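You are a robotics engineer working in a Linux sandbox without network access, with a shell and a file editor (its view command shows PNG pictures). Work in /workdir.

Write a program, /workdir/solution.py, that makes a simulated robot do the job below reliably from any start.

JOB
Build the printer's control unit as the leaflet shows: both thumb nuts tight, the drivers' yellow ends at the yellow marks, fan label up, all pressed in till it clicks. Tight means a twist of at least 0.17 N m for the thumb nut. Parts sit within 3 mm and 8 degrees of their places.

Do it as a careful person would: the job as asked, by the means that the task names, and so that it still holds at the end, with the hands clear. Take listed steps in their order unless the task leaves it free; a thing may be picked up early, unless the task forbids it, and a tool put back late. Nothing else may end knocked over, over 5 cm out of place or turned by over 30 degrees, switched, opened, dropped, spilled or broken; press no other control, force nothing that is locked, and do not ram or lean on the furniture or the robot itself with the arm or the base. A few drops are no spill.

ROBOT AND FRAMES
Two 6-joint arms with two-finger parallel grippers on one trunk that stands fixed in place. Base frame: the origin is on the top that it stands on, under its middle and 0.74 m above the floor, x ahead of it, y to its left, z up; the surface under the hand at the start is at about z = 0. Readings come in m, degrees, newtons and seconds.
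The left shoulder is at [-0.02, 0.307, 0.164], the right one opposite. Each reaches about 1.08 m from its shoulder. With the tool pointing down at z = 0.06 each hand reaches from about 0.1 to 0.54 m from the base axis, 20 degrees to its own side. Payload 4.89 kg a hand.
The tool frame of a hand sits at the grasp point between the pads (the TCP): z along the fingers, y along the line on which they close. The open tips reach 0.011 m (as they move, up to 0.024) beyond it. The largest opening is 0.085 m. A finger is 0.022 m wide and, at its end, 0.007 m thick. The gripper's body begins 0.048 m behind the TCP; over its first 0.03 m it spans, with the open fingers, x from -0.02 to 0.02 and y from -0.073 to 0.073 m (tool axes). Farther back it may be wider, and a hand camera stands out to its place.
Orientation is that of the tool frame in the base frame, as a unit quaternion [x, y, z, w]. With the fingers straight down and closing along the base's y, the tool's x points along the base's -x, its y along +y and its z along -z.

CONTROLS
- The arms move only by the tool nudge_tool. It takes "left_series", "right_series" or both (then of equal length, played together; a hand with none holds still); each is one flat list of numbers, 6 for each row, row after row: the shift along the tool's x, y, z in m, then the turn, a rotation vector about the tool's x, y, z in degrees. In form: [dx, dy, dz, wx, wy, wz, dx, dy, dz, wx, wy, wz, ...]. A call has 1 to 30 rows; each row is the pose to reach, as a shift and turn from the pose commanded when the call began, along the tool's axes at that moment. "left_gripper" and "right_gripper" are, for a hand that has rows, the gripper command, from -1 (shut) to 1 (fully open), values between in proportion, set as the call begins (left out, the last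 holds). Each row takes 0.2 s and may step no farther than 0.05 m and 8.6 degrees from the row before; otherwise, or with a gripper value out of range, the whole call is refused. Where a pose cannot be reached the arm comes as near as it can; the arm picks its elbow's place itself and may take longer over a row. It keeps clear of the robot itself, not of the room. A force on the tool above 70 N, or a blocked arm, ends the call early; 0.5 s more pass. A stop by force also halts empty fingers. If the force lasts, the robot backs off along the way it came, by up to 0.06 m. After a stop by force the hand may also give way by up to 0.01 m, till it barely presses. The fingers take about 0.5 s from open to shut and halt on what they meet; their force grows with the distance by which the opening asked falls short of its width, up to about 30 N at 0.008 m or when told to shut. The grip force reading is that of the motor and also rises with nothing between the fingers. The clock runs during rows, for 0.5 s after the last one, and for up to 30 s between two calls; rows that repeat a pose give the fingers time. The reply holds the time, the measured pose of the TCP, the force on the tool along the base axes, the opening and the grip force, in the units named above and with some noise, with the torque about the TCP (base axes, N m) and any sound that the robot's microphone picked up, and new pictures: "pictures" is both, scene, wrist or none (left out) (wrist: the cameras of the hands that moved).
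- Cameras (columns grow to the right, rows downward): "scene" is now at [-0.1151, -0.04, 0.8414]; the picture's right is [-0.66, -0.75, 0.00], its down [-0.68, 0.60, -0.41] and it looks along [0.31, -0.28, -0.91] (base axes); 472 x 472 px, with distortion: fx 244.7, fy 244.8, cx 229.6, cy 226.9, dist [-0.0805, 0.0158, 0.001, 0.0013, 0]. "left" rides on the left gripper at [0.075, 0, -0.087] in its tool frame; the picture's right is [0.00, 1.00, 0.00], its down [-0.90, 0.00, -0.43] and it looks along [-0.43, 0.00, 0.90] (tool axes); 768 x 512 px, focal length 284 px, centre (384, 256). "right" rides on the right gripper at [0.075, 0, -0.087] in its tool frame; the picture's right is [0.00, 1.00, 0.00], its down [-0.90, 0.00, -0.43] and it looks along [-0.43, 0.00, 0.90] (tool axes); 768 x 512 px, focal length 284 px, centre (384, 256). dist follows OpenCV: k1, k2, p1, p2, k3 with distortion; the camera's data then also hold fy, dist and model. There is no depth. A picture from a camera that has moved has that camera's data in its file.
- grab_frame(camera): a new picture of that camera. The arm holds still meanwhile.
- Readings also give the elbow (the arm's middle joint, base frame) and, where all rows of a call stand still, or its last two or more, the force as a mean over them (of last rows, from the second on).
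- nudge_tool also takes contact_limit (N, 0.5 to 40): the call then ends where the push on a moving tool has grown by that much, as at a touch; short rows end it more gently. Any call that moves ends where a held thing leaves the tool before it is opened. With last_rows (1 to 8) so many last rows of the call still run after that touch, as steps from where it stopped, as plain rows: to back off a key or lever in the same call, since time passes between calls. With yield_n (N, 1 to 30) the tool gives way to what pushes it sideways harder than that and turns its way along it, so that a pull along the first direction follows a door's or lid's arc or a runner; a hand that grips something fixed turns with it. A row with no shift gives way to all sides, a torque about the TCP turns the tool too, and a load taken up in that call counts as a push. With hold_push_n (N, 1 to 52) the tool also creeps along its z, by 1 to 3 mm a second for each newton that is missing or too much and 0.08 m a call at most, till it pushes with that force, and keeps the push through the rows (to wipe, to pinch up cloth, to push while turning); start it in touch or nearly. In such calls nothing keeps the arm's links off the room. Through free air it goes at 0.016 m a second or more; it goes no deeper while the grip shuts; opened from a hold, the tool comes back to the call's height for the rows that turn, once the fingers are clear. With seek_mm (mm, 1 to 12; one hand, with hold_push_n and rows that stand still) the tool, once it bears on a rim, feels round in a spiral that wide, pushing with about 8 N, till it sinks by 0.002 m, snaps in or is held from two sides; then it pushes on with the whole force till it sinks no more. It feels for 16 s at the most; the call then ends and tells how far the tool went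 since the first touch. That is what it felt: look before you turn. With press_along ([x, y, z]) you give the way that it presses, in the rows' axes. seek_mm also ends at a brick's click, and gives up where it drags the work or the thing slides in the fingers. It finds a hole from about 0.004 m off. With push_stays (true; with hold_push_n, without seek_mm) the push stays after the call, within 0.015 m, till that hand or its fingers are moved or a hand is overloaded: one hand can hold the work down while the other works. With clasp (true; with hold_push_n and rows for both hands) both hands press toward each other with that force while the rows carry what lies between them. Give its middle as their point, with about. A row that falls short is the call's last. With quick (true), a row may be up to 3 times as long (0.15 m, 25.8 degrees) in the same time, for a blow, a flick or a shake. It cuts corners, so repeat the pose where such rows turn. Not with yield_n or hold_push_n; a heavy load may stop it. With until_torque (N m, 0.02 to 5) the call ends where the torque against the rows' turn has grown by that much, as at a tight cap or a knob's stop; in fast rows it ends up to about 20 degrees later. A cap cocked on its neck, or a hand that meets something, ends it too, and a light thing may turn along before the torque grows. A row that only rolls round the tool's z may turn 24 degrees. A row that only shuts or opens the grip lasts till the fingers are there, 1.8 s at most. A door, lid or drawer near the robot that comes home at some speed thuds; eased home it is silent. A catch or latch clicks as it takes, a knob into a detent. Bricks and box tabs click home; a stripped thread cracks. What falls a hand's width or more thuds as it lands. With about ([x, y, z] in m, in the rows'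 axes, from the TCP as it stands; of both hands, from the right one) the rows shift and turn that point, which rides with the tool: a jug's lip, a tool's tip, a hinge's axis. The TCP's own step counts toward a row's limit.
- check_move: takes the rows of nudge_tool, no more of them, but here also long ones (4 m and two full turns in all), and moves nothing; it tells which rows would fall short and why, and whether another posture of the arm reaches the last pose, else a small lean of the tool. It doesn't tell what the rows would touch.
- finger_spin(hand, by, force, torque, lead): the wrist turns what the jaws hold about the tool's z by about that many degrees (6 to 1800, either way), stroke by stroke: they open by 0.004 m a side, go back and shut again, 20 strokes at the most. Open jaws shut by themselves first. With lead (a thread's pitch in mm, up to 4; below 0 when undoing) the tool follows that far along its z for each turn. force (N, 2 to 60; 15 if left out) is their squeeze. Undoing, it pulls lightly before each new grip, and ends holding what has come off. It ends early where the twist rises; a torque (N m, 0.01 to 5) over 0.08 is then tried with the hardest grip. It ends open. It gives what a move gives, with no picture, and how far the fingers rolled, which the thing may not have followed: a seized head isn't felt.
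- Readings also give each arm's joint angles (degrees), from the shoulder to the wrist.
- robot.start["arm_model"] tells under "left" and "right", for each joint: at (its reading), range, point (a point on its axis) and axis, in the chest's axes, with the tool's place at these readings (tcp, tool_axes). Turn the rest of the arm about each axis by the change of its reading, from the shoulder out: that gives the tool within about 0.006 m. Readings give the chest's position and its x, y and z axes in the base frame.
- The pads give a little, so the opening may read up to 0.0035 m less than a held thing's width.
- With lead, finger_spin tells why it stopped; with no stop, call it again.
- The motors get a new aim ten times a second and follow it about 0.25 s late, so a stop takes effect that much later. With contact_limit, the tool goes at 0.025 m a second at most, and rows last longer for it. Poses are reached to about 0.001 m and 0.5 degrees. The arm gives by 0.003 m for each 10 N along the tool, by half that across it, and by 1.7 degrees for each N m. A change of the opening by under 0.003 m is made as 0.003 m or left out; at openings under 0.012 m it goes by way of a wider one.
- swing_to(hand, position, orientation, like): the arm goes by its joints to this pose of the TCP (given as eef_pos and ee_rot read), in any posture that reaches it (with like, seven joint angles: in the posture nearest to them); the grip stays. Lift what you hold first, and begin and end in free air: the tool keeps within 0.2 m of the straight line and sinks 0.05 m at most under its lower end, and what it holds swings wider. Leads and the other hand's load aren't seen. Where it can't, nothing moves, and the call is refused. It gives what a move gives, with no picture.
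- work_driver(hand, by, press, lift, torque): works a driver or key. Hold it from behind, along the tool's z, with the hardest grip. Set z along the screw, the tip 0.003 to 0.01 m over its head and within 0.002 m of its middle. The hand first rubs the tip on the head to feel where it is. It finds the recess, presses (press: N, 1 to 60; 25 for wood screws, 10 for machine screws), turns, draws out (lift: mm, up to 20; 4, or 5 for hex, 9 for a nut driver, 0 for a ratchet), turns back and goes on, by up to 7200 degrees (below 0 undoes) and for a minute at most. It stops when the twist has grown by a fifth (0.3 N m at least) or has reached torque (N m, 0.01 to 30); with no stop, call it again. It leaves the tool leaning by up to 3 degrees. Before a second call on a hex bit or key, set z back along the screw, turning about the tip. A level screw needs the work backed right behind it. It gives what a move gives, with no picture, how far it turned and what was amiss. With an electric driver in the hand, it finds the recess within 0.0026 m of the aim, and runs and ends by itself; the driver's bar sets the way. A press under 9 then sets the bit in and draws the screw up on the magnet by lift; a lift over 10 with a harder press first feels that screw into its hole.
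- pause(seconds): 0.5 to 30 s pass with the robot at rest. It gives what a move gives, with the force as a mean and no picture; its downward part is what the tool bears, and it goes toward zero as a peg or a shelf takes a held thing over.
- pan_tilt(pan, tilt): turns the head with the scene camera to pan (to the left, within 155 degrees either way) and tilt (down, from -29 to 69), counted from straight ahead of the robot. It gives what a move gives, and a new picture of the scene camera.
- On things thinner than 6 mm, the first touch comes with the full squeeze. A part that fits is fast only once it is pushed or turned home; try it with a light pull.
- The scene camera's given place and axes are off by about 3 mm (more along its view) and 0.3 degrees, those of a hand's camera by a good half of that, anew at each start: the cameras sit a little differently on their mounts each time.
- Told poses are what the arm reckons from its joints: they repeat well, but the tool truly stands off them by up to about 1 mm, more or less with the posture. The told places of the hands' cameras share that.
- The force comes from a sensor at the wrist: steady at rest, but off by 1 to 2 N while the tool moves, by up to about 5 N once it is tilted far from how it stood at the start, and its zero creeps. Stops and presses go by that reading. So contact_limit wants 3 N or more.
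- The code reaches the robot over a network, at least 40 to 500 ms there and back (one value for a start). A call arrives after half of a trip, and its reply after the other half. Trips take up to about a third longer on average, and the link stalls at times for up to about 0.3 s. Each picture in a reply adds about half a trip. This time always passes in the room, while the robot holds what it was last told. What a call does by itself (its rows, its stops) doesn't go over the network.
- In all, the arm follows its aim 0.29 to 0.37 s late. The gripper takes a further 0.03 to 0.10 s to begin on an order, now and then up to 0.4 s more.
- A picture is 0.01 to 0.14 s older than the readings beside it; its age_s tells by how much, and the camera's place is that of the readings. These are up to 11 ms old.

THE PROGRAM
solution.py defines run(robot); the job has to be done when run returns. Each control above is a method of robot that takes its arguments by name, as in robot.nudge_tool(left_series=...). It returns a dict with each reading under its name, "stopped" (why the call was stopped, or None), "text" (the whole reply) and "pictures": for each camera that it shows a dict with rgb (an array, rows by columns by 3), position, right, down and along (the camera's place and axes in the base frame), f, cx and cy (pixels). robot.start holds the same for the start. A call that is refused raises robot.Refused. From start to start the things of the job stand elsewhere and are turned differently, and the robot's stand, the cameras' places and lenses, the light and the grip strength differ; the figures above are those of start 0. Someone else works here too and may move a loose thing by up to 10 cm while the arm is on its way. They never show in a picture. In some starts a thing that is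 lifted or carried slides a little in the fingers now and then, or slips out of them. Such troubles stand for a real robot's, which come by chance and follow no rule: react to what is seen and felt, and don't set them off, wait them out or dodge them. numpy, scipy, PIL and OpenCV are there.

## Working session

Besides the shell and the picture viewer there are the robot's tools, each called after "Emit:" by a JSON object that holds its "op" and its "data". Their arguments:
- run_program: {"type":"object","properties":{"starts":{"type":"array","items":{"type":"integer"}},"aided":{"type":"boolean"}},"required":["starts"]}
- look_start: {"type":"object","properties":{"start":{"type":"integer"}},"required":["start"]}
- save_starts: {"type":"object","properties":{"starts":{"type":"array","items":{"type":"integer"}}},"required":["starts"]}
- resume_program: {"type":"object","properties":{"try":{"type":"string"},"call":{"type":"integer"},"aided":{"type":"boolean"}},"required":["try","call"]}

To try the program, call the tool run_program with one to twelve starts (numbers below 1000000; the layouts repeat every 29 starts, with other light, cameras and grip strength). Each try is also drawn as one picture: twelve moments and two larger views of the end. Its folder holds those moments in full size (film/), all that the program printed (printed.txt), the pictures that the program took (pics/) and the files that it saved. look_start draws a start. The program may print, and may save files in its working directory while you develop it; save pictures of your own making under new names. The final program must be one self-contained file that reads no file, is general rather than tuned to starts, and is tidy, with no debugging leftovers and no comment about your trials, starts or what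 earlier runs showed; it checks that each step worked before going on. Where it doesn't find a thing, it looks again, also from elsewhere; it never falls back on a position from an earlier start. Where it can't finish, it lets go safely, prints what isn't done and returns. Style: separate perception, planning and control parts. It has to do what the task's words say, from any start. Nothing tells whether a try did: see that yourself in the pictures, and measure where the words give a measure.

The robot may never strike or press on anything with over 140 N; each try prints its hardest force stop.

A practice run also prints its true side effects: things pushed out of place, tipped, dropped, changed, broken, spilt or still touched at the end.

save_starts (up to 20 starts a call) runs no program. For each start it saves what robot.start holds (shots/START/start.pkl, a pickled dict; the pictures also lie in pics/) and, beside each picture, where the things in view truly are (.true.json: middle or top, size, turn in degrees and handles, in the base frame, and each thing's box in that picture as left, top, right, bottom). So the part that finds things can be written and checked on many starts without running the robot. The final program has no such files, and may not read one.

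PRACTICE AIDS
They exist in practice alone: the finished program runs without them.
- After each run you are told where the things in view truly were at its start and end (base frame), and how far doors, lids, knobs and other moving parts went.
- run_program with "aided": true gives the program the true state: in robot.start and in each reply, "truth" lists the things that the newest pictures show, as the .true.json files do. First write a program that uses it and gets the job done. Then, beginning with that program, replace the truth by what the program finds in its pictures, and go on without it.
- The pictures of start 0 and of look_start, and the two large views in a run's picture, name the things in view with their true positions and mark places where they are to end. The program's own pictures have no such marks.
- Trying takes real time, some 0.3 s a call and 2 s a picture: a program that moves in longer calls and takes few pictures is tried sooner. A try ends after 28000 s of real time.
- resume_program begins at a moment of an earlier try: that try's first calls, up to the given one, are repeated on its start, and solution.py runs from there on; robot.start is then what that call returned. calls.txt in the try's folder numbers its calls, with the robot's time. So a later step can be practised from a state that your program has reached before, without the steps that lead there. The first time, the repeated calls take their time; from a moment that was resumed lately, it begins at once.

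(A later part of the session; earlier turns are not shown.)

View /workdir/v/a.png

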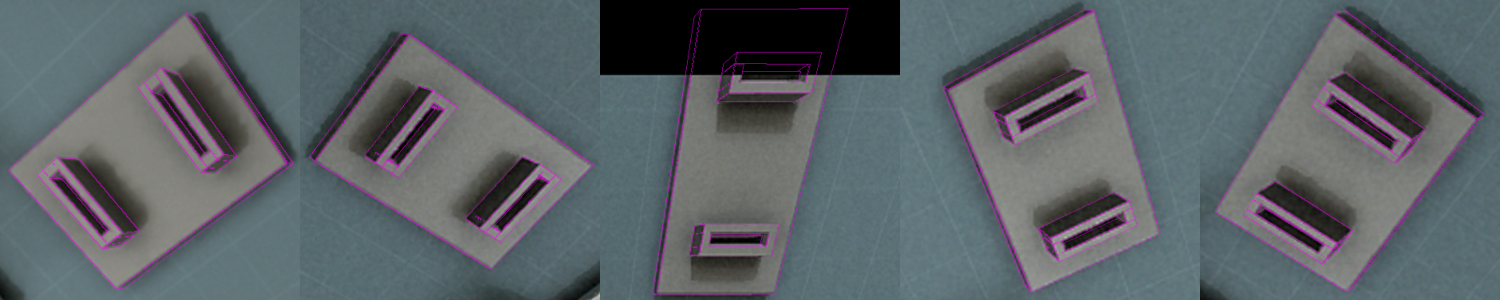

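```bash
cd /workdir && ls -la src dev | head -120 && wc -l src/*.py && ps aux | grep t44 | head
```

```text
dev:
total 940
drwxr-xr-x  4 agent agent   4096 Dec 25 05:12 .
drwxr-xr-x 10 agent agent   4096 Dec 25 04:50 ..
-rw-r--r--  1 agent agent   5080 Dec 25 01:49 base.py
-rw-r--r--  1 agent agent   1517 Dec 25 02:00 board.pkl
-rw-r--r--  1 agent agent   1503 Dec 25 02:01 board2.pkl
-rwxr-xr-x  1 agent agent    258 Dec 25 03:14 build.sh
drwxr-xr-x  2 agent agent   4096 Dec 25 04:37 cache
drwxr-xr-x  2 agent agent   4096 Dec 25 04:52 cache_old
-rw-r--r--  1 agent agent    901 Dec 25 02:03 chassis.pkl
-rw-r--r--  1 agent agent   2583 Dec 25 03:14 dbg.py
-rw-r--r--  1 agent agent   1188 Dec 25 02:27 guard.py
-rw-r--r--  1 agent agent    700 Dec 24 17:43 kin_test.py
-rwxr-xr-x  1 agent agent    353 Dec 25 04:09 lg.sh
-rw-r--r--  1 agent agent   2403 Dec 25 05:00 lib.py
-rw-r--r--  1 agent agent   5667 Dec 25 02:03 models0.py
-rw-r--r--  1 agent agent   3411 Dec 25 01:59 off.py
-rw-r--r--  1 agent agent 555946 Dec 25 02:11 oracle2.pkl
-rw-r--r--  1 agent agent    726 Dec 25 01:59 t1.py
-rw-r--r--  1 agent agent    539 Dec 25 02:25 t10.py
-rw-r--r--  1 agent agent   2243 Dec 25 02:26 t11.py
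-rw-r--r--  1 agent agent    215 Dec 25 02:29 t12.py
-rw-r--r--  1 agent agent    618 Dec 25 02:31 t13.py
-rw-r--r--  1 agent agent    675 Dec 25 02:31 t14.py
-rw-r--r--  1 agent agent    401 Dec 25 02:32 t15.py
-rw-r--r--  1 agent agent    550 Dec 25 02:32 t16.py
-rw-r--r--  1 agent agent   1336 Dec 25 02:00 t2.py
-rw-r--r--  1 agent agent    179 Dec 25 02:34 t20.py
-rw-r--r--  1 agent agent    709 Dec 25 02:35 t21.py
-rw-r--r--  1 agent agent   2071 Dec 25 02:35 t22.py
-rw-r--r--  1 agent agent    903 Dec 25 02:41 t23.py
-rw-r--r--  1 agent agent    550 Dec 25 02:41 t23b.py
-rw-r--r--  1 agent agent    474 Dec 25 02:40 t24.py
-rw-r--r--  1 agent agent   1549 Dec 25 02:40 t25.py
-rw-r--r--  1 agent agent   1395 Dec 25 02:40 t26.py
-rw-r--r--  1 agent agent    659 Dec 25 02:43 t27.py
-rw-r--r--  1 agent agent    644 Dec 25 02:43 t28.py
-rw-r--r--  1 agent agent    361 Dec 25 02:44 t29.py
-rw-r--r--  1 agent agent   1760 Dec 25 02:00 t3.py
-rw-r--r--  1 agent agent   1362 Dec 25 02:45 t30.py
-rw-r--r--  1 agent agent    518 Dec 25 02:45 t31.py
-rw-r--r--  1 agent agent    676 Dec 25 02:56 t32.py
-rw-r--r--  1 agent agent    912 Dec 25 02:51 t33.py
-rw-r--r--  1 agent agent   1051 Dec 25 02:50 t34.py
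-rw-r--r--  1 agent agent   1575 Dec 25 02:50 t35.py
-rw-r--r--  1 agent agent   1417 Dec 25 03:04 t36.py
-rw-r--r--  1 agent agent   1626 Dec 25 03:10 t37.py
-rw-r--r--  1 agent agent    680 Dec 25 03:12 t38.py
-rw-r--r--  1 agent agent    980 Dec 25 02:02 t4.py
-rw-r--r--  1 agent agent    743 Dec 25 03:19 t40.py
-rw-r--r--  1 agent agent   1575 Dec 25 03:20 t41.py
-rw-r--r--  1 agent agent    574 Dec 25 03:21 t42.py
-rw-r--r--  1 agent agent    134 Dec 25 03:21 t43.py
-rw-r--r--  1 agent agent    400 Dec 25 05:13 t44.out
-rw-r--r--  1 agent agent   1411 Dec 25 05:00 t44.py
-rw-r--r--  1 agent agent    610 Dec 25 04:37 t45.py
-rw-r--r--  1 agent agent   2232 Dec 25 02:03 t5.py
-rw-r--r--  1 agent agent   1929 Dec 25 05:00 t50.py
-rw-r--r--  1 agent agent    406 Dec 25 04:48 t51.py
-rw-r--r--  1 agent agent    183 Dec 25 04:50 t52.py
-rw-r--r--  1 agent agent    676 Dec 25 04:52 t53.py
-rw-r--r--  1 agent agent   1332 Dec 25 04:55 t54.py
-rw-r--r--  1 agent agent    817 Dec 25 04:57 t55.py
-rw-r--r--  1 agent agent    838 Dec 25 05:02 t56.py
-rw-r--r--  1 agent agent   1683 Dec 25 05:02 t57.py
-rw-r--r--  1 agent agent   1270 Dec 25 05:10 t58.py
-rw-r--r--  1 agent agent   1049 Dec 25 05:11 t59.py
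-rw-r--r--  1 agent agent    665 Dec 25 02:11 t6.py
-rw-r--r--  1 agent agent   1485 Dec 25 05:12 t60.py
-rw-r--r--  1 agent agent   2157 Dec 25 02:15 t7.py
-rw-r--r--  1 agent agent    567 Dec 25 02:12 t8.py
-rw-r--r--  1 agent agent   1058 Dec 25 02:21 t9.py
-rw-r--r--  1 agent agent    661 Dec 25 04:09 tiles.py
-rw-r--r--  1 agent agent    295 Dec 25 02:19 truth.py
-rw-r--r--  1 agent agent  32626 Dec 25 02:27 truthtab.py
-rw-r--r--  1 agent agent   1291 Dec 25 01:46 vw.py
-rw-r--r--  1 agent agent    741 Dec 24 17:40 x1.py
-rw-r--r--  1 agent agent   1556 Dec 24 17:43 x2.py
-rw-r--r--  1 agent agent   1258 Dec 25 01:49 x3.py
-rw-r--r--  1 agent agent   3774 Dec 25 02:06 x4.py
-rw-r--r--  1 agent agent  34324 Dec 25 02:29 x5.py
-rw-r--r--  1 agent agent   2685 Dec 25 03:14 x6.py
-rw-r--r--  1 agent agent   4088 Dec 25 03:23 x7.py
-rw-r--r--  1 agent agent    349 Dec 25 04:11 x8.py

src:
total 116
drwxr-xr-x  2 agent agent  4096 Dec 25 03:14 .
drwxr-xr-x 10 agent agent  4096 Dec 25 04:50 ..
-rw-r--r--  1 agent agent  4753 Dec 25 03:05 10_geometry.py
-rw-r--r--  1 agent agent 18774 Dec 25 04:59 20_models.py
-rw-r--r--  1 agent agent 12266 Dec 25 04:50 30_fit.py
-rw-r--r--  1 agent agent  1234 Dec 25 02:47 32_camera.py
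-rw-r--r--  1 agent agent  9376 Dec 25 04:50 34_colour.py
-rw-r--r--  1 agent agent  7353 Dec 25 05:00 38_survey.py
-rw-r--r--  1 agent agent  3429 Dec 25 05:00 40_scene.py
-rw-r--r--  1 agent agent 22752 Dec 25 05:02 50_planning.py
-rw-r--r--  1 agent agent  7141 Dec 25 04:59 60_control.py
-rw-r--r--  1 agent agent  6589 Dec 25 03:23 70_skills.py
  137 src/10_geometry.py
  372 src/20_models.py
  236 src/30_fit.py
   25 src/32_camera.py
  166 src/34_colour.py
  128 src/38_survey.py
   81 src/40_scene.py
  404 src/50_planning.py
  139 src/60_control.py
  142 src/70_skills.py
 1830 total
agent     5524  0.0  0.0   4320  2672 ?        S    05:13   0:00 grep t44
```

```bash
cd /workdir && cat src/0*.py src/1*.py
```

```text
import functools
import itertools
from collections import namedtuple

import cv2
import numpy as np
from scipy import ndimage
from scipy.spatial.transform import Rotation

MM = 1e-3
DEG = np.pi / 180
UP = np.array([0.0, 0.0, 1.0])


# =============================================================================
# Geometry: poses are 4 x 4 matrices, lengths are metres, angles radians
# =============================================================================

def unit(v):
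    return np.asarray(v, float) / np.linalg.norm(v)


def pose(position=(0, 0, 0), rotation=None):
    out = np.eye(4)
    out[:3, 3] = position
    if rotation is not None:
        out[:3, :3] = rotation
    return out


def turn(axis, angle):
    """Rotation about the x (0), y (1) or z (2) axis."""
    out, i, j = np.eye(3), (axis + 1) % 3, (axis + 2) % 3
    out[i, i] = out[j, j] = np.cos(angle)
    out[j, i] = np.sin(angle)
    out[i, j] = -out[j, i]
    return out


def flat_pose(x, y, z, yaw):
    return pose((x, y, z), turn(2, yaw))


def yaw_of(frame):
    return np.arctan2(frame[1, 0], frame[0, 0])


def wrap(angle):
    return (angle + np.pi) % (2 * np.pi) - np.pi


def inverse(frame):
    return pose(-frame[:3, :3].T @ frame[:3, 3], frame[:3, :3].T)


def apply(frame, points):
    return np.asarray(points) @ frame[:3, :3].T + frame[:3, 3]


def shifted(frame, offset):
    return pose(frame[:3, 3] + offset, frame[:3, :3])


def axes_from(z, y):
    z = unit(z)
    y = unit(y - z * np.dot(y, z))
    return np.column_stack([np.cross(y, z), y, z])


def angle_between(a, b):
    return np.arccos(np.clip((np.trace(a[:3, :3].T @ b[:3, :3]) - 1) / 2, -1, 1))


def distance(a, b):
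    return np.linalg.norm(a[:3, 3] - b[:3, 3])


def twisted(frame, twist, centre):
    """The frame shifted by twist[:3] and turned by twist[3:] about a point."""
    rotation = Rotation.from_rotvec(twist[3:]).as_matrix()
    return pose(centre - rotation @ centre + twist[:3], rotation) @ frame


Piece = namedtuple('Piece', 'material outline z0 z1')


def block(material, x, y, width, depth, z0, z1):
    """An upright box; all measures in mm."""
    corners = np.array([(-1, -1), (1, -1), (1, 1), (-1, 1)]) * (width / 2, depth / 2)
    return [Piece(material, (corners + (x, y)) * MM, z0 * MM, z1 * MM)]


def rod(material, x, y, radius, z0, z1, sides=12):
    """An upright round or hexagonal rod; all measures in mm."""
    angles = np.arange(sides) * 2 * np.pi / sides
    corners = radius * np.column_stack([np.cos(angles), np.sin(angles)])
    return [Piece(material, (corners + (x, y)) * MM, z0 * MM, z1 * MM)]


def socket(material, x, y, width, depth, z0, z1, wall):
    """Four walls round an opening; all measures in mm."""
    pieces = block(material + ' floor', x, y, width - 2 * wall, depth - 2 * wall, z0, z0 + 0.3)
    for side in (-1, 1):
        pieces += block(material, x + side * (width - wall) / 2, y, wall, depth, z0, z1)
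        pieces += block(material, x, y + side * (depth - wall) / 2, width - 2 * wall, wall, z0, z1)
    return pieces


class Shape:
    """Upright prisms. Faces of one material that look the same way share a shade."""

    def __init__(self, pieces):
        self.pieces = pieces
        vertices, normals, self.faces, self.shade_of, shades = [], [], [], [], {}
        for piece in pieces:
            n, first = len(piece.outline), len(vertices)
            vertices += [(x, y, z) for z in (piece.z0, piece.z1) for x, y in piece.outline]
            faces = [(range(n, 2 * n), UP)]
            if piece.z1 - piece.z0 > 0.35 * MM:
                faces.append((range(n), -UP))
                for i in range(n):
                    j = (i + 1) % n
                    dx, dy = piece.outline[j] - piece.outline[i]
                    faces.append(((i, j, n + j, n + i), unit((dy, -dx, 0))))
            for corners, normal in faces:
                key = piece.material, tuple(np.round(normal * 2.2).astype(int))
                self.shade_of.append(shades.setdefault(key, len(shades) + 1))
                self.faces.append(first + np.array(corners))
                normals.append(normal)
        self.vertices, self.normals = np.array(vertices), np.array(normals)
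        self.anchors = self.vertices[[face[0] for face in self.faces]]
        self.materials = np.array(['open'] + [material.split()[0] for material, _ in shades])
        self.low, self.high = self.vertices.min(0), self.vertices.max(0)
        self.centre = (self.low + self.high) / 2
        self.radius = np.linalg.norm(self.high - self.low) / 2
        volumes = [cv2.contourArea(np.float32(p.outline / MM)) * (p.z1 - p.z0) for p in pieces]
        self.mass_centre = np.average([(*p.outline.mean(0), (p.z0 + p.z1) / 2) for p in pieces], 0, volumes)cat: 'src/0*.py': No such file or directory
```

```bash
cd /workdir && cat src/20*.py
```

```text
# =============================================================================
# The kit: shapes (mm, origin under the middle), handles and places
# =============================================================================

def placed(pieces, frame):
    """The pieces shifted and turned about z by a frame."""
    return [Piece(piece.material, piece.outline @ frame[:2, :2].T + frame[:2, 3],
                  piece.z0 + frame[2, 3], piece.z1 + frame[2, 3]) for piece in pieces]


def pin_headers(spacing, count, top):
    pieces = []
    for x in (-spacing / 2, spacing / 2):
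        pieces += block('black', x, 0, 2.5, 2.54 * count, 5.9, top)
        for i in range(count):
            pieces += block('brass', x, (i - (count - 1) / 2) * 2.54, 1, 1, 0, 5.9)
    return pieces


def driver_pieces():
    return (pin_headers(12.7, 8, 8) + block('purple', 0, 0, 15.2, 20.7, 8, 9.6)
            + block('navy', 0, 2.5, 12, 12, 9.6, 23.6) + block('yellow', 0, -7.15, 9.7, 5.3, 9.6, 14.6))


def relay_pieces():
    return pin_headers(14, 4, 8.1) + block('white', 0, 0, 19.6, 15.7, 8.1, 24)


def radio_pieces():
    return (pin_headers(21, 8, 8.3) + block('black pcb', 0, 0, 24, 22, 8.3, 10)
            + block('steel', 0, 0, 16.6, 16.4, 10, 19.4) + rod('brass nut', 0, 0, 3, 19.4, 23, 6)
            + rod('black antenna', 0, 0, 4.4, 23, 37.5))


def terminal_pieces():
    pieces = block('green', 0, 0, 18.6, 12.6, 7, 20.8) + block('green plug', 0, 0, 15.2, 8.5, 0, 7)
    for x in (-4.5, 4.5):
        pieces += rod('black', x, 0, 2, 20.8, 20.9, 8)
        pieces += block('copper', x, -4.6, 4.2, 1.6, 20.8, 21.6) + block('copper', x, 4.6, 4.2, 1.6, 20.8, 21.6)
    return pieces


def fuse_pieces(colour):
    return (block(colour, 0, 0, 5, 18.8, 6.8, 19)
            + block('steel', 0, -4.7, 0.8, 5.3, 0, 6.8) + block('steel', 0, 4.7, 0.8, 5.3, 0, 6.8))


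def nut_pieces():
    return (rod('brass', 0, 0, 11.8, 8, 18, 24) + rod('brass collar', 0, 0, 7, 0, 8)
            + rod('black', 0, 0, 3, 18, 18.1))


def fan_pieces():
    pieces = (block('black', 0, 0, 50, 50, 0, 15) + rod('black well', 0, 0, 23.1, 15, 15.05, 24)
              + block('black', 0, 0, 46, 2.6, 15, 15.1) + block('black', 0, 0, 2.6, 46, 15, 15.1)
              + rod('white', 0, 0, 10.4, 15, 15.2, 24))
    for x, y in itertools.product((-20, 20), repeat=2):
        pieces += rod('black hole', x, y, 3, 15, 15.05)
    return pieces


def bridge_pieces():
    pieces = block('orange', 0, 0, 52, 128, 50, 54) + rod('open', 0, 0, 14, 54, 54.05, 16)
    for side in (-1, 1):
        pieces += block('orange', 0, side * 62, 52, 4, 8.3, 50) + block('orange', 0, side * 62, 39, 4, 0, 8.3)
        pieces += block('orange', side * 24.5, 0, 3, 120, 42, 50)
    for x, y in itertools.product((-20, 20), repeat=2):
        pieces += rod('orange peg', x, y, 2.6, 54, 64, 8)
    return pieces


DRIVER_XS, TERMINAL_XS = (-64, -34.5, -5, 24.5, 54), (-46, -17, 12)
STUDS, POSTS = ((-78, -43), (78, 43)), ((-78, 16), (78, -43))
BOARD_TOP, SOCKET_TOP = 2, 10.2
BOARD_ON_CHASSIS = pose(np.array([-50, 0, 13.3]) * MM)


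def board_pieces():
    def slots(x, y, spacing, length):
        return sum((socket('black', x + side * spacing / 2, y, 5, length, BOARD_TOP, SOCKET_TOP, 0.9)
                    for side in (-1, 1)), [])

    pieces = block('pcb', 0, 0, 170, 100, 0, BOARD_TOP) + slots(-52, -2, 14, 13.7) + slots(52, -2, 21, 23.2)
    for x, y in STUDS + POSTS:
        pieces += rod('brass', x, y, 5.55, BOARD_TOP, 2.05, 16) + rod('open', x, y, 2.7, BOARD_TOP, 2.1)
    for x in DRIVER_XS:
        pieces += slots(x, 31, 12.7, 23.3) + block('yellow', x, 15.6, 12, 4.8, BOARD_TOP, 2.05)
    for x in TERMINAL_XS:
        pieces += socket('green', x, -36, 20, 14, BOARD_TOP, SOCKET_TOP, 1.5)
    for colour, x in (('red', 39), ('blue', 62)):
        pieces += block(colour, x, -34, 17, 29, BOARD_TOP, 2.05)
        pieces += socket('black', x, -34, 6, 19.7, BOARD_TOP, SOCKET_TOP, 0.9)
    pieces += block('steel', 2.5, -3.1, 34, 16, BOARD_TOP, 5)
    for fin in range(8):
        pieces += block('steel', 2.5 + (fin - 3.5) * 4.6, -3.1, 1.8, 16, 5, 27.7)
    return pieces


def fixture_pieces():
    """The studs, posts, bridge sockets and printed outline, in the frame of the seated board."""
    pieces = []
    for x, y in STUDS + POSTS:
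        pieces += rod('brass', x, y, 4.8, -9, 0) + rod('steel', x, y, 2.3, 0, 13 if (x, y) in STUDS else 6, 8)
    for side in (-1, 1):
        pieces += socket('orange', 0, side * 62.5, 47, 10.2, -9, 1, 1.5)
        pieces += block('steel line', 0, side * 49.7, 166, 0.8, -9, -8.95)
        pieces += block('steel line', side * 84.8, 0, 0.8, 96, -9, -8.95)
    return pieces


def chassis_pieces():
    return (block('steel', 0, 0, 304, 144.6, 0, 4) + placed(fixture_pieces(), BOARD_ON_CHASSIS)
            + block('steel supply', 107.2, 7.7, 70.5, 112.2, 4, 40) + block('white', 107.7, -20.5, 60.6, 43.2, 40, 40.05)
            + block('black', 107.5, -53, 58, 10, 4, 17))


def resting_poses(shape, lying):
    """The ways in which a shape can lie on a table, with its centre of mass over the origin.

    They are upright, the given turns (axis, degrees) and whatever else its outline allows.
    """
    turns = [(0, 0)] + [(axis, angle * DEG) for axis, angle in lying]
    for axis in (0, 1):
        plane = [1 - axis, 2]
        hull = cv2.convexHull(np.float32(shape.vertices[:, plane] / MM))[:, 0] * MM
        for a, b in zip(hull, np.roll(hull, -1, 0)):
            along, up = unit(b - a), np.zeros(3)
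            foot = np.dot(shape.mass_centre[plane] - a, along)
            up[plane] = unit(shape.mass_centre[plane] - a - foot * along)
            if 2 * MM < foot < np.linalg.norm(b - a) - 2 * MM:
                turns.append((axis, np.arctan2(up[1] - up[0], up[2])))
    for axis, angle in turns:
        rotation = turn(axis, angle)
        x, y, _ = rotation @ shape.mass_centre
        yield pose((-x, -y, -np.min(shape.vertices @ rotation[2])), rotation)


def stands_firmly(shape, rest):
    """Whether a shape that rests like this would come back from a lean of 12 degrees."""
    points, height = apply(rest, shape.vertices), apply(rest, shape.mass_centre)[2]
    feet = cv2.convexHull(np.float32(points[points[:, 2] < 2 * MM, :2] / MM))
    return cv2.pointPolygonTest(feet, (0, 0), True) * MM > height * np.tan(12 * DEG)


Handle = namedtuple('Handle', 'axis low high')


def handles(axes, x, y, width, depth, z0, z1):
    """A box (mm) that the fingers may pinch along each of the named axes."""
    low, high = np.array([x - width / 2, y - depth / 2, z0]), np.array([x + width / 2, y + depth / 2, z1])
    return [Handle('xy'.index(axis), low * MM, high * MM) for axis in axes]


Fit = namedtuple('Fit', 'travel floor top spread')


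def fit(travel, floor, top, spread=0):
    """How a part goes into its place (mm): how far it sinks, how high above its foot the fingers
    have to stay, and how high up and how far apart the fingertips can press on it."""
    return Fit(*np.multiply((travel, floor, top, spread), MM))


class Kind:
    """A kind of part; it looks the same in `symmetry` turns about its z."""

    def __init__(self, name, colour, pieces, grips=(), symmetry=1, fit=None, lying=(), marks=None):
        self.name, self.colour, self.shape, self.handles, self.fit = name, colour, Shape(pieces), grips, fit
        self.marks = Shape(marks) if marks else self.shape
        size = self.shape.high - self.shape.low
        self.is_large, self.is_squat = self.shape.radius > 50 * MM, size[2] < 0.8 * min(size[:2])
        self.twins = [flat_pose(0, 0, 0, 2 * np.pi * i / symmetry) for i in range(symmetry)]
        self.rests = []
        for rest in resting_poses(self.shape, lying):
            if all((rest @ twin)[2, :3] @ other[2, :3] < 0.95 for twin in self.twins for other in self.rests):
                self.rests.append(rest)
        if self.is_large and self.is_squat:
            del self.rests[1:]
        self.firm_rests = [rest for rest in self.rests if stands_firmly(self.shape, rest)]

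    def rest_of(self, frame):
        """The resting pose that is most like a pose on the table."""
        return max((rest @ twin for rest in self.rests for twin in self.twins),
                   key=lambda rest: round(rest[2, :3] @ frame[2, :3], 3))


BOARD = Kind('board', 'pcb', board_pieces(), handles('yx', 2.5, -3.1, 34, 16, 12, 27.7), 1, fit(13, 13, 27.7))
NUT = Kind('thumb nut', 'brass', nut_pieces(), handles('x', 0, 0, 23.6, 23.6, 8, 18), 12, fit(11, 10.3, 18))
DRIVER = Kind('driver', 'navy', driver_pieces(),
              handles('x', 0, 2.5, 12, 12, 9.6, 23.6) + handles('y', 0, 0, 15.2, 20.7, 5.9, 9.6), 1, fit(5.9, 10, 23.6))
RADIO = Kind('radio', 'black', radio_pieces(),
             handles('xy', 0, 0, 16.6, 16.4, 10, 19.4) + handles('x', 0, 0, 24, 21, 5.9, 10),
             2, fit(5.9, 10.3, 19.4, 12), [(0, 100)])
RELAY = Kind('relay', 'white', relay_pieces(), handles('xy', 0, 0, 19.6, 15.7, 8.1, 24), 2, fit(5.9, 9, 24))
TERMINAL = Kind('terminal block', 'green', terminal_pieces(), handles('xy', 0, 0, 18.6, 12.6, 7, 20.8),
                2, fit(7, 9.5, 21.2))
FUSES = RED_FUSE, BLUE_FUSE = [
    Kind(colour + ' fuse', colour, fuse_pieces(colour), handles('xy', 0, 0, 5, 18.8, 6.8, 19), 2, fit(6.8, 2, 19))
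    for colour in ('red', 'blue')]
BRIDGE = Kind('fan bridge', 'orange', bridge_pieces(),
              handles('x', 0, 0, 52, 24, 42, 54) + handles('y', 0, -62, 52, 4, 8.3, 42)
              + handles('y', 0, 62, 52, 4, 8.3, 42), 2, fit(8.3, 12, 54, 34))
FAN = Kind('fan', 'black', fan_pieces(), handles('xy', 0, 0, 50, 50, 0, 15), 4, fit(10, 3, 15, 42))


class Step:
    """A part and its place in the frame of the seated board (mm)."""

    def __init__(self, kind, x, y, z):
        self.kind, self.seat = kind, pose(np.array([x, y, z]) * MM)


LEAFLET = ([Step(BOARD, 0, 0, 0)] + [Step(NUT, x, y, BOARD_TOP) for x, y in STUDS]
           + [Step(DRIVER, x, 31, SOCKET_TOP - 5.9) for x in DRIVER_XS]
           + [Step(RADIO, 52, -2, SOCKET_TOP - 5.9), Step(RELAY, -52, -2, SOCKET_TOP - 5.9)]
           + [Step(TERMINAL, x, -36, SOCKET_TOP - 7) for x in TERMINAL_XS]
           + [Step(RED_FUSE, 39, -34, SOCKET_TOP - 6.8), Step(BLUE_FUSE, 62, -34, SOCKET_TOP - 6.8)]
           + [Step(BRIDGE, 0, 0, -7.3), Step(FAN, 0, 0, 46.7)])
KIT = [step.kind for step in LEAFLET]


def unit_kind(steps):
    """The chassis with the parts of these steps on it."""
    parts = [piece for step in steps for piece in placed(step.kind.shape.pieces, step.seat)
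             if step.kind is BOARD or piece.z1 > (SOCKET_TOP + 0.1) * MM]
    marks = [piece for piece in fixture_pieces() if not (parts and piece.material == 'steel line')] + parts
    return Kind('chassis', 'steel', chassis_pieces() + placed(parts, BOARD_ON_CHASSIS),
                marks=placed(marks, BOARD_ON_CHASSIS))


# =============================================================================
# The robot: gripper geometry and arm kinematics
# =============================================================================

PAD_WIDTH, PAD_LENGTH, PAD_THICKNESS, PAD_CORNER, FULL_GAP = 22 * MM, 37.5 * MM, 6.5 * MM, 3.5 * MM, 85 * MM
SIDEWAYS = pose(rotation=np.array([[0, 0, 1], [1, 0, 0], [0, 1, 0]]))
FACE_ON = pose(rotation=np.array([[0, 1, 0], [0, 0, 1], [1, 0, 0]]))


def fingertip_reach(gap):
    """How far the fingertips stand beyond the TCP at this opening."""
    return np.sqrt(0.0575 ** 2 - (0.037 - (FULL_GAP - gap) / 2) ** 2) - 0.033


def pad_outline(tip):
    """The face of a pad as (z, x) corners in the tool frame."""
    half, c = PAD_WIDTH / 2, PAD_CORNER
    side = [(tip - PAD_LENGTH, half), (tip - c, half), (tip - 0.3 * c, half - 0.3 * c), (tip, half - c)]
    return np.array([(z, -x) for z, x in side] + side[::-1])


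def pads_shape(gap):
    """Both pads, to be drawn at tool @ FACE_ON."""
    outline, pieces = pad_outline(fingertip_reach(gap)), []
    for side in (-1, 1):
        for material, depths in (('pad', (0, 1.3 * MM)), ('finger', (1.3 * MM, PAD_THICKNESS))):
            pieces.append(Piece(f'{material} {side}', outline, *sorted(side * (gap / 2 + np.array(depths)))))
    return Shape(pieces)


def linkage_shape(gap):
    """The links that carry the pads and, after them, the palm; to be drawn at tool @ SIDEWAYS."""
    inner, tip = gap / 2 / MM, fingertip_reach(gap) / MM
    knuckle = 68 if inner < 30 else 72
    outlines = [(8, [(inner + 6, tip - 5), (inner + 11, tip - 9), (inner + 14, tip - 22), (inner + 14, tip - 40),
                     (inner + 6, tip - 40)]),
                (14, [(inner, tip - 37), (inner + 11, tip - 36), (inner + 27, tip - 43), (inner + 27, tip - 56),
                      (inner, tip - 50)]),
                (14, [(inner + 20, tip - 44), (inner + 33, tip - 47), (knuckle, -68), (knuckle - 2, -96), (42, -96)]),
                (20, [(inner + 5, tip - 41), (inner + 17, tip - 44), (20, -86), (5, -82), (inner + 2, tip - 50)]),
                (20, [(0, -48), (25, -50), (42, -80), (0, -96)])]
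    return Shape([Piece('link', cv2.convexHull(np.float32(outline) * np.float32((side, 1)))[:, 0] * MM,
                        -half * MM, half * MM) for half, outline in outlines for side in (-1, 1)])


def edge_points(shape, spacing):
    """Points along all edges of a shape."""
    points = []
    for piece in shape.pieces:
        rim = np.vstack([np.linspace(a, b, int(np.linalg.norm(b - a) / spacing) + 1, endpoint=False)
                         for a, b in zip(piece.outline, np.roll(piece.outline, -1, 0))])
        for z in np.linspace(piece.z0, piece.z1, int((piece.z1 - piece.z0) / spacing) + 2):
            corners = rim if z in (piece.z0, piece.z1) else piece.outline
            points.append(np.column_stack([corners, np.full(len(corners), z)]))
    return np.vstack(points)


def housing_points():
    """The gripper's housing, the camera on its stalk and the box opposite, in the tool frame."""
    pieces = block('box', -44, 0, 28, 28, -121, -87) + block('stalk', 55, 0, 36, 10, -125, -108)
    for z in range(-105, -280, -25):
        pieces += rod('housing', 0, 0, 38, z - 12, z, 20)
    camera = apply(pose((0.08, 0, -0.101), turn(1, -25 * DEG)),
                   edge_points(Shape(block('camera', 0, 0, 24, 24, -12, 12)), 9 * MM))
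    return np.vstack([edge_points(Shape(pieces), 13 * MM), camera])


@functools.cache
def gripper_points(gap_mm):
    """Points on the fingers, and points on the rest of the gripper, in the tool frame."""
    links = linkage_shape(gap_mm * MM).pieces
    fingers = [apply(FACE_ON, edge_points(pads_shape(gap_mm * MM), 2.5 * MM)),
               apply(SIDEWAYS, edge_points(Shape(links[:2]), 5 * MM))]
    return np.vstack(fingers), np.vstack([apply(SIDEWAYS, edge_points(Shape(links[2:]), 8 * MM)), housing_points()])


class Chain:
    """The kinematics of one arm, with its elbow up and its wrist not flipped."""
    UPPER, FORE, DROP, OFFSET, TOOL = 0.425, 0.392, 0.1, 0.134, 0.242

    def __init__(self, name, start):
        model = start['arm_model'][name]
        self.side = 1 if name == 'right' else -1
        self.shoulder = np.add(start['chest position'], model['point'][0])
        self.limits = np.delete(model['range'], 2, 0) * DEG
        self.flange = np.array([[-1, 0, 0], [0, 0, self.side], [0, self.side, 0]])

    def _joints_in_plane(self, q):
        """The elbow, the forearm's end and the wrist centre as (outward, sideways, up)."""
        pitch = q[1] + q[2] - q[3]
        elbow = self.UPPER * np.array([np.sin(q[1]), 0, np.cos(q[1])])
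        end = elbow + self.FORE * np.array([np.sin(q[1] + q[2]), 0, np.cos(q[1] + q[2])])
        return elbow, end, end + (self.DROP * np.cos(pitch), self.side * self.OFFSET, -self.DROP * np.sin(pitch))

    def tool(self, q):
        plane = turn(2, self.side * q[0])
        rotation = plane @ turn(1, q[1] + q[2] - q[3]) @ turn(0, -self.side * q[4]) @ turn(1, q[5]) @ self.flange
        wrist = self.shoulder + plane @ self._joints_in_plane(q)[2]
        return pose(wrist + self.TOOL * rotation[:, 2], rotation)

    def solve(self, frame, margin=0.0):
        """The joint angles for a pose of the tool, or None."""
        wrist = frame[:3, 3] - self.TOOL * frame[:3, 2] - self.shoulder
        outward_squared = wrist[0] ** 2 + wrist[1] ** 2 - self.OFFSET ** 2
        if outward_squared < 0.07 ** 2:
            return None
        outward = np.sqrt(outward_squared)
        heading = wrap(np.arctan2(wrist[1], wrist[0]) - np.arctan2(self.side * self.OFFSET, outward))
        local = turn(2, -heading) @ frame[:3, :3]
        bend, pitch = np.arccos(np.clip(self.side * local[1, 2], -1, 1)), np.arctan2(-local[0, 2], -local[2, 2])
        x, z = outward - self.DROP * np.cos(pitch), wrist[2] + self.DROP * np.sin(pitch)
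        cosine = (x * x + z * z - self.UPPER ** 2 - self.FORE ** 2) / (2 * self.UPPER * self.FORE)
        if not -0.93 < cosine < 0.95 or not 15 * DEG < bend < 165 * DEG:
            return None
        elbow = np.arccos(cosine)
        lift = np.arctan2(x, z) - np.arctan2(self.FORE * np.sin(elbow), self.UPPER + self.FORE * cosine)
        roll = (turn(1, pitch) @ turn(0, -self.side * bend)).T @ local @ self.flange.T
        q = np.array([self.side * heading, lift, elbow, (lift + elbow - pitch + np.pi / 2) % (2 * np.pi) - np.pi / 2,
                      bend, np.arctan2(roll[0, 2], roll[0, 0])])
        return q if np.all(q > self.limits[:, 0] + margin) and np.all(q < self.limits[:, 1] - margin) else None

    def spheres(self, q):
        """Rows of (x, y, z, radius) round the base and upper arm, the forearm, the wrist and the hand."""
        def row(a, b, count, radius):
            share = np.arange(count)[:, None] / (count - 1)
            return np.column_stack([a + share * np.subtract(b, a), np.full(count, radius)])

        def moved(frame, *rows):
            rows = np.vstack(rows)
            return np.column_stack([apply(frame, rows[:, :3]), rows[:, 3]])

        elbow, end, wrist = self._joints_in_plane(q)
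        plane, aside = pose(self.shoulder, turn(2, self.side * q[0])), np.array([0, self.side * self.OFFSET, 0])
        return (moved(plane, row((0, 0, -0.16), (0, 0, 0), 5, 0.064), row(0.4 * aside, 1.15 * aside, 3, 0.068),
                      row(aside, elbow + aside, 10, 0.068)),
                moved(plane, row(elbow, end, 10, 0.06)),
                moved(plane, row(end, end + aside, 4, 0.058), row(end + aside, wrist, 3, 0.05)),
                moved(self.tool(q), row((0, 0, -0.27), (0, 0, -0.11), 5, 0.045),
                      [(0.08, 0, -0.1, 0.048), (-0.045, 0, -0.1, 0.036)],
                      row((0, -0.062, -0.085), (0, -0.046, 0), 3, 0.034),
                      row((0, 0.062, -0.085), (0, 0.046, 0), 3, 0.034)))
```

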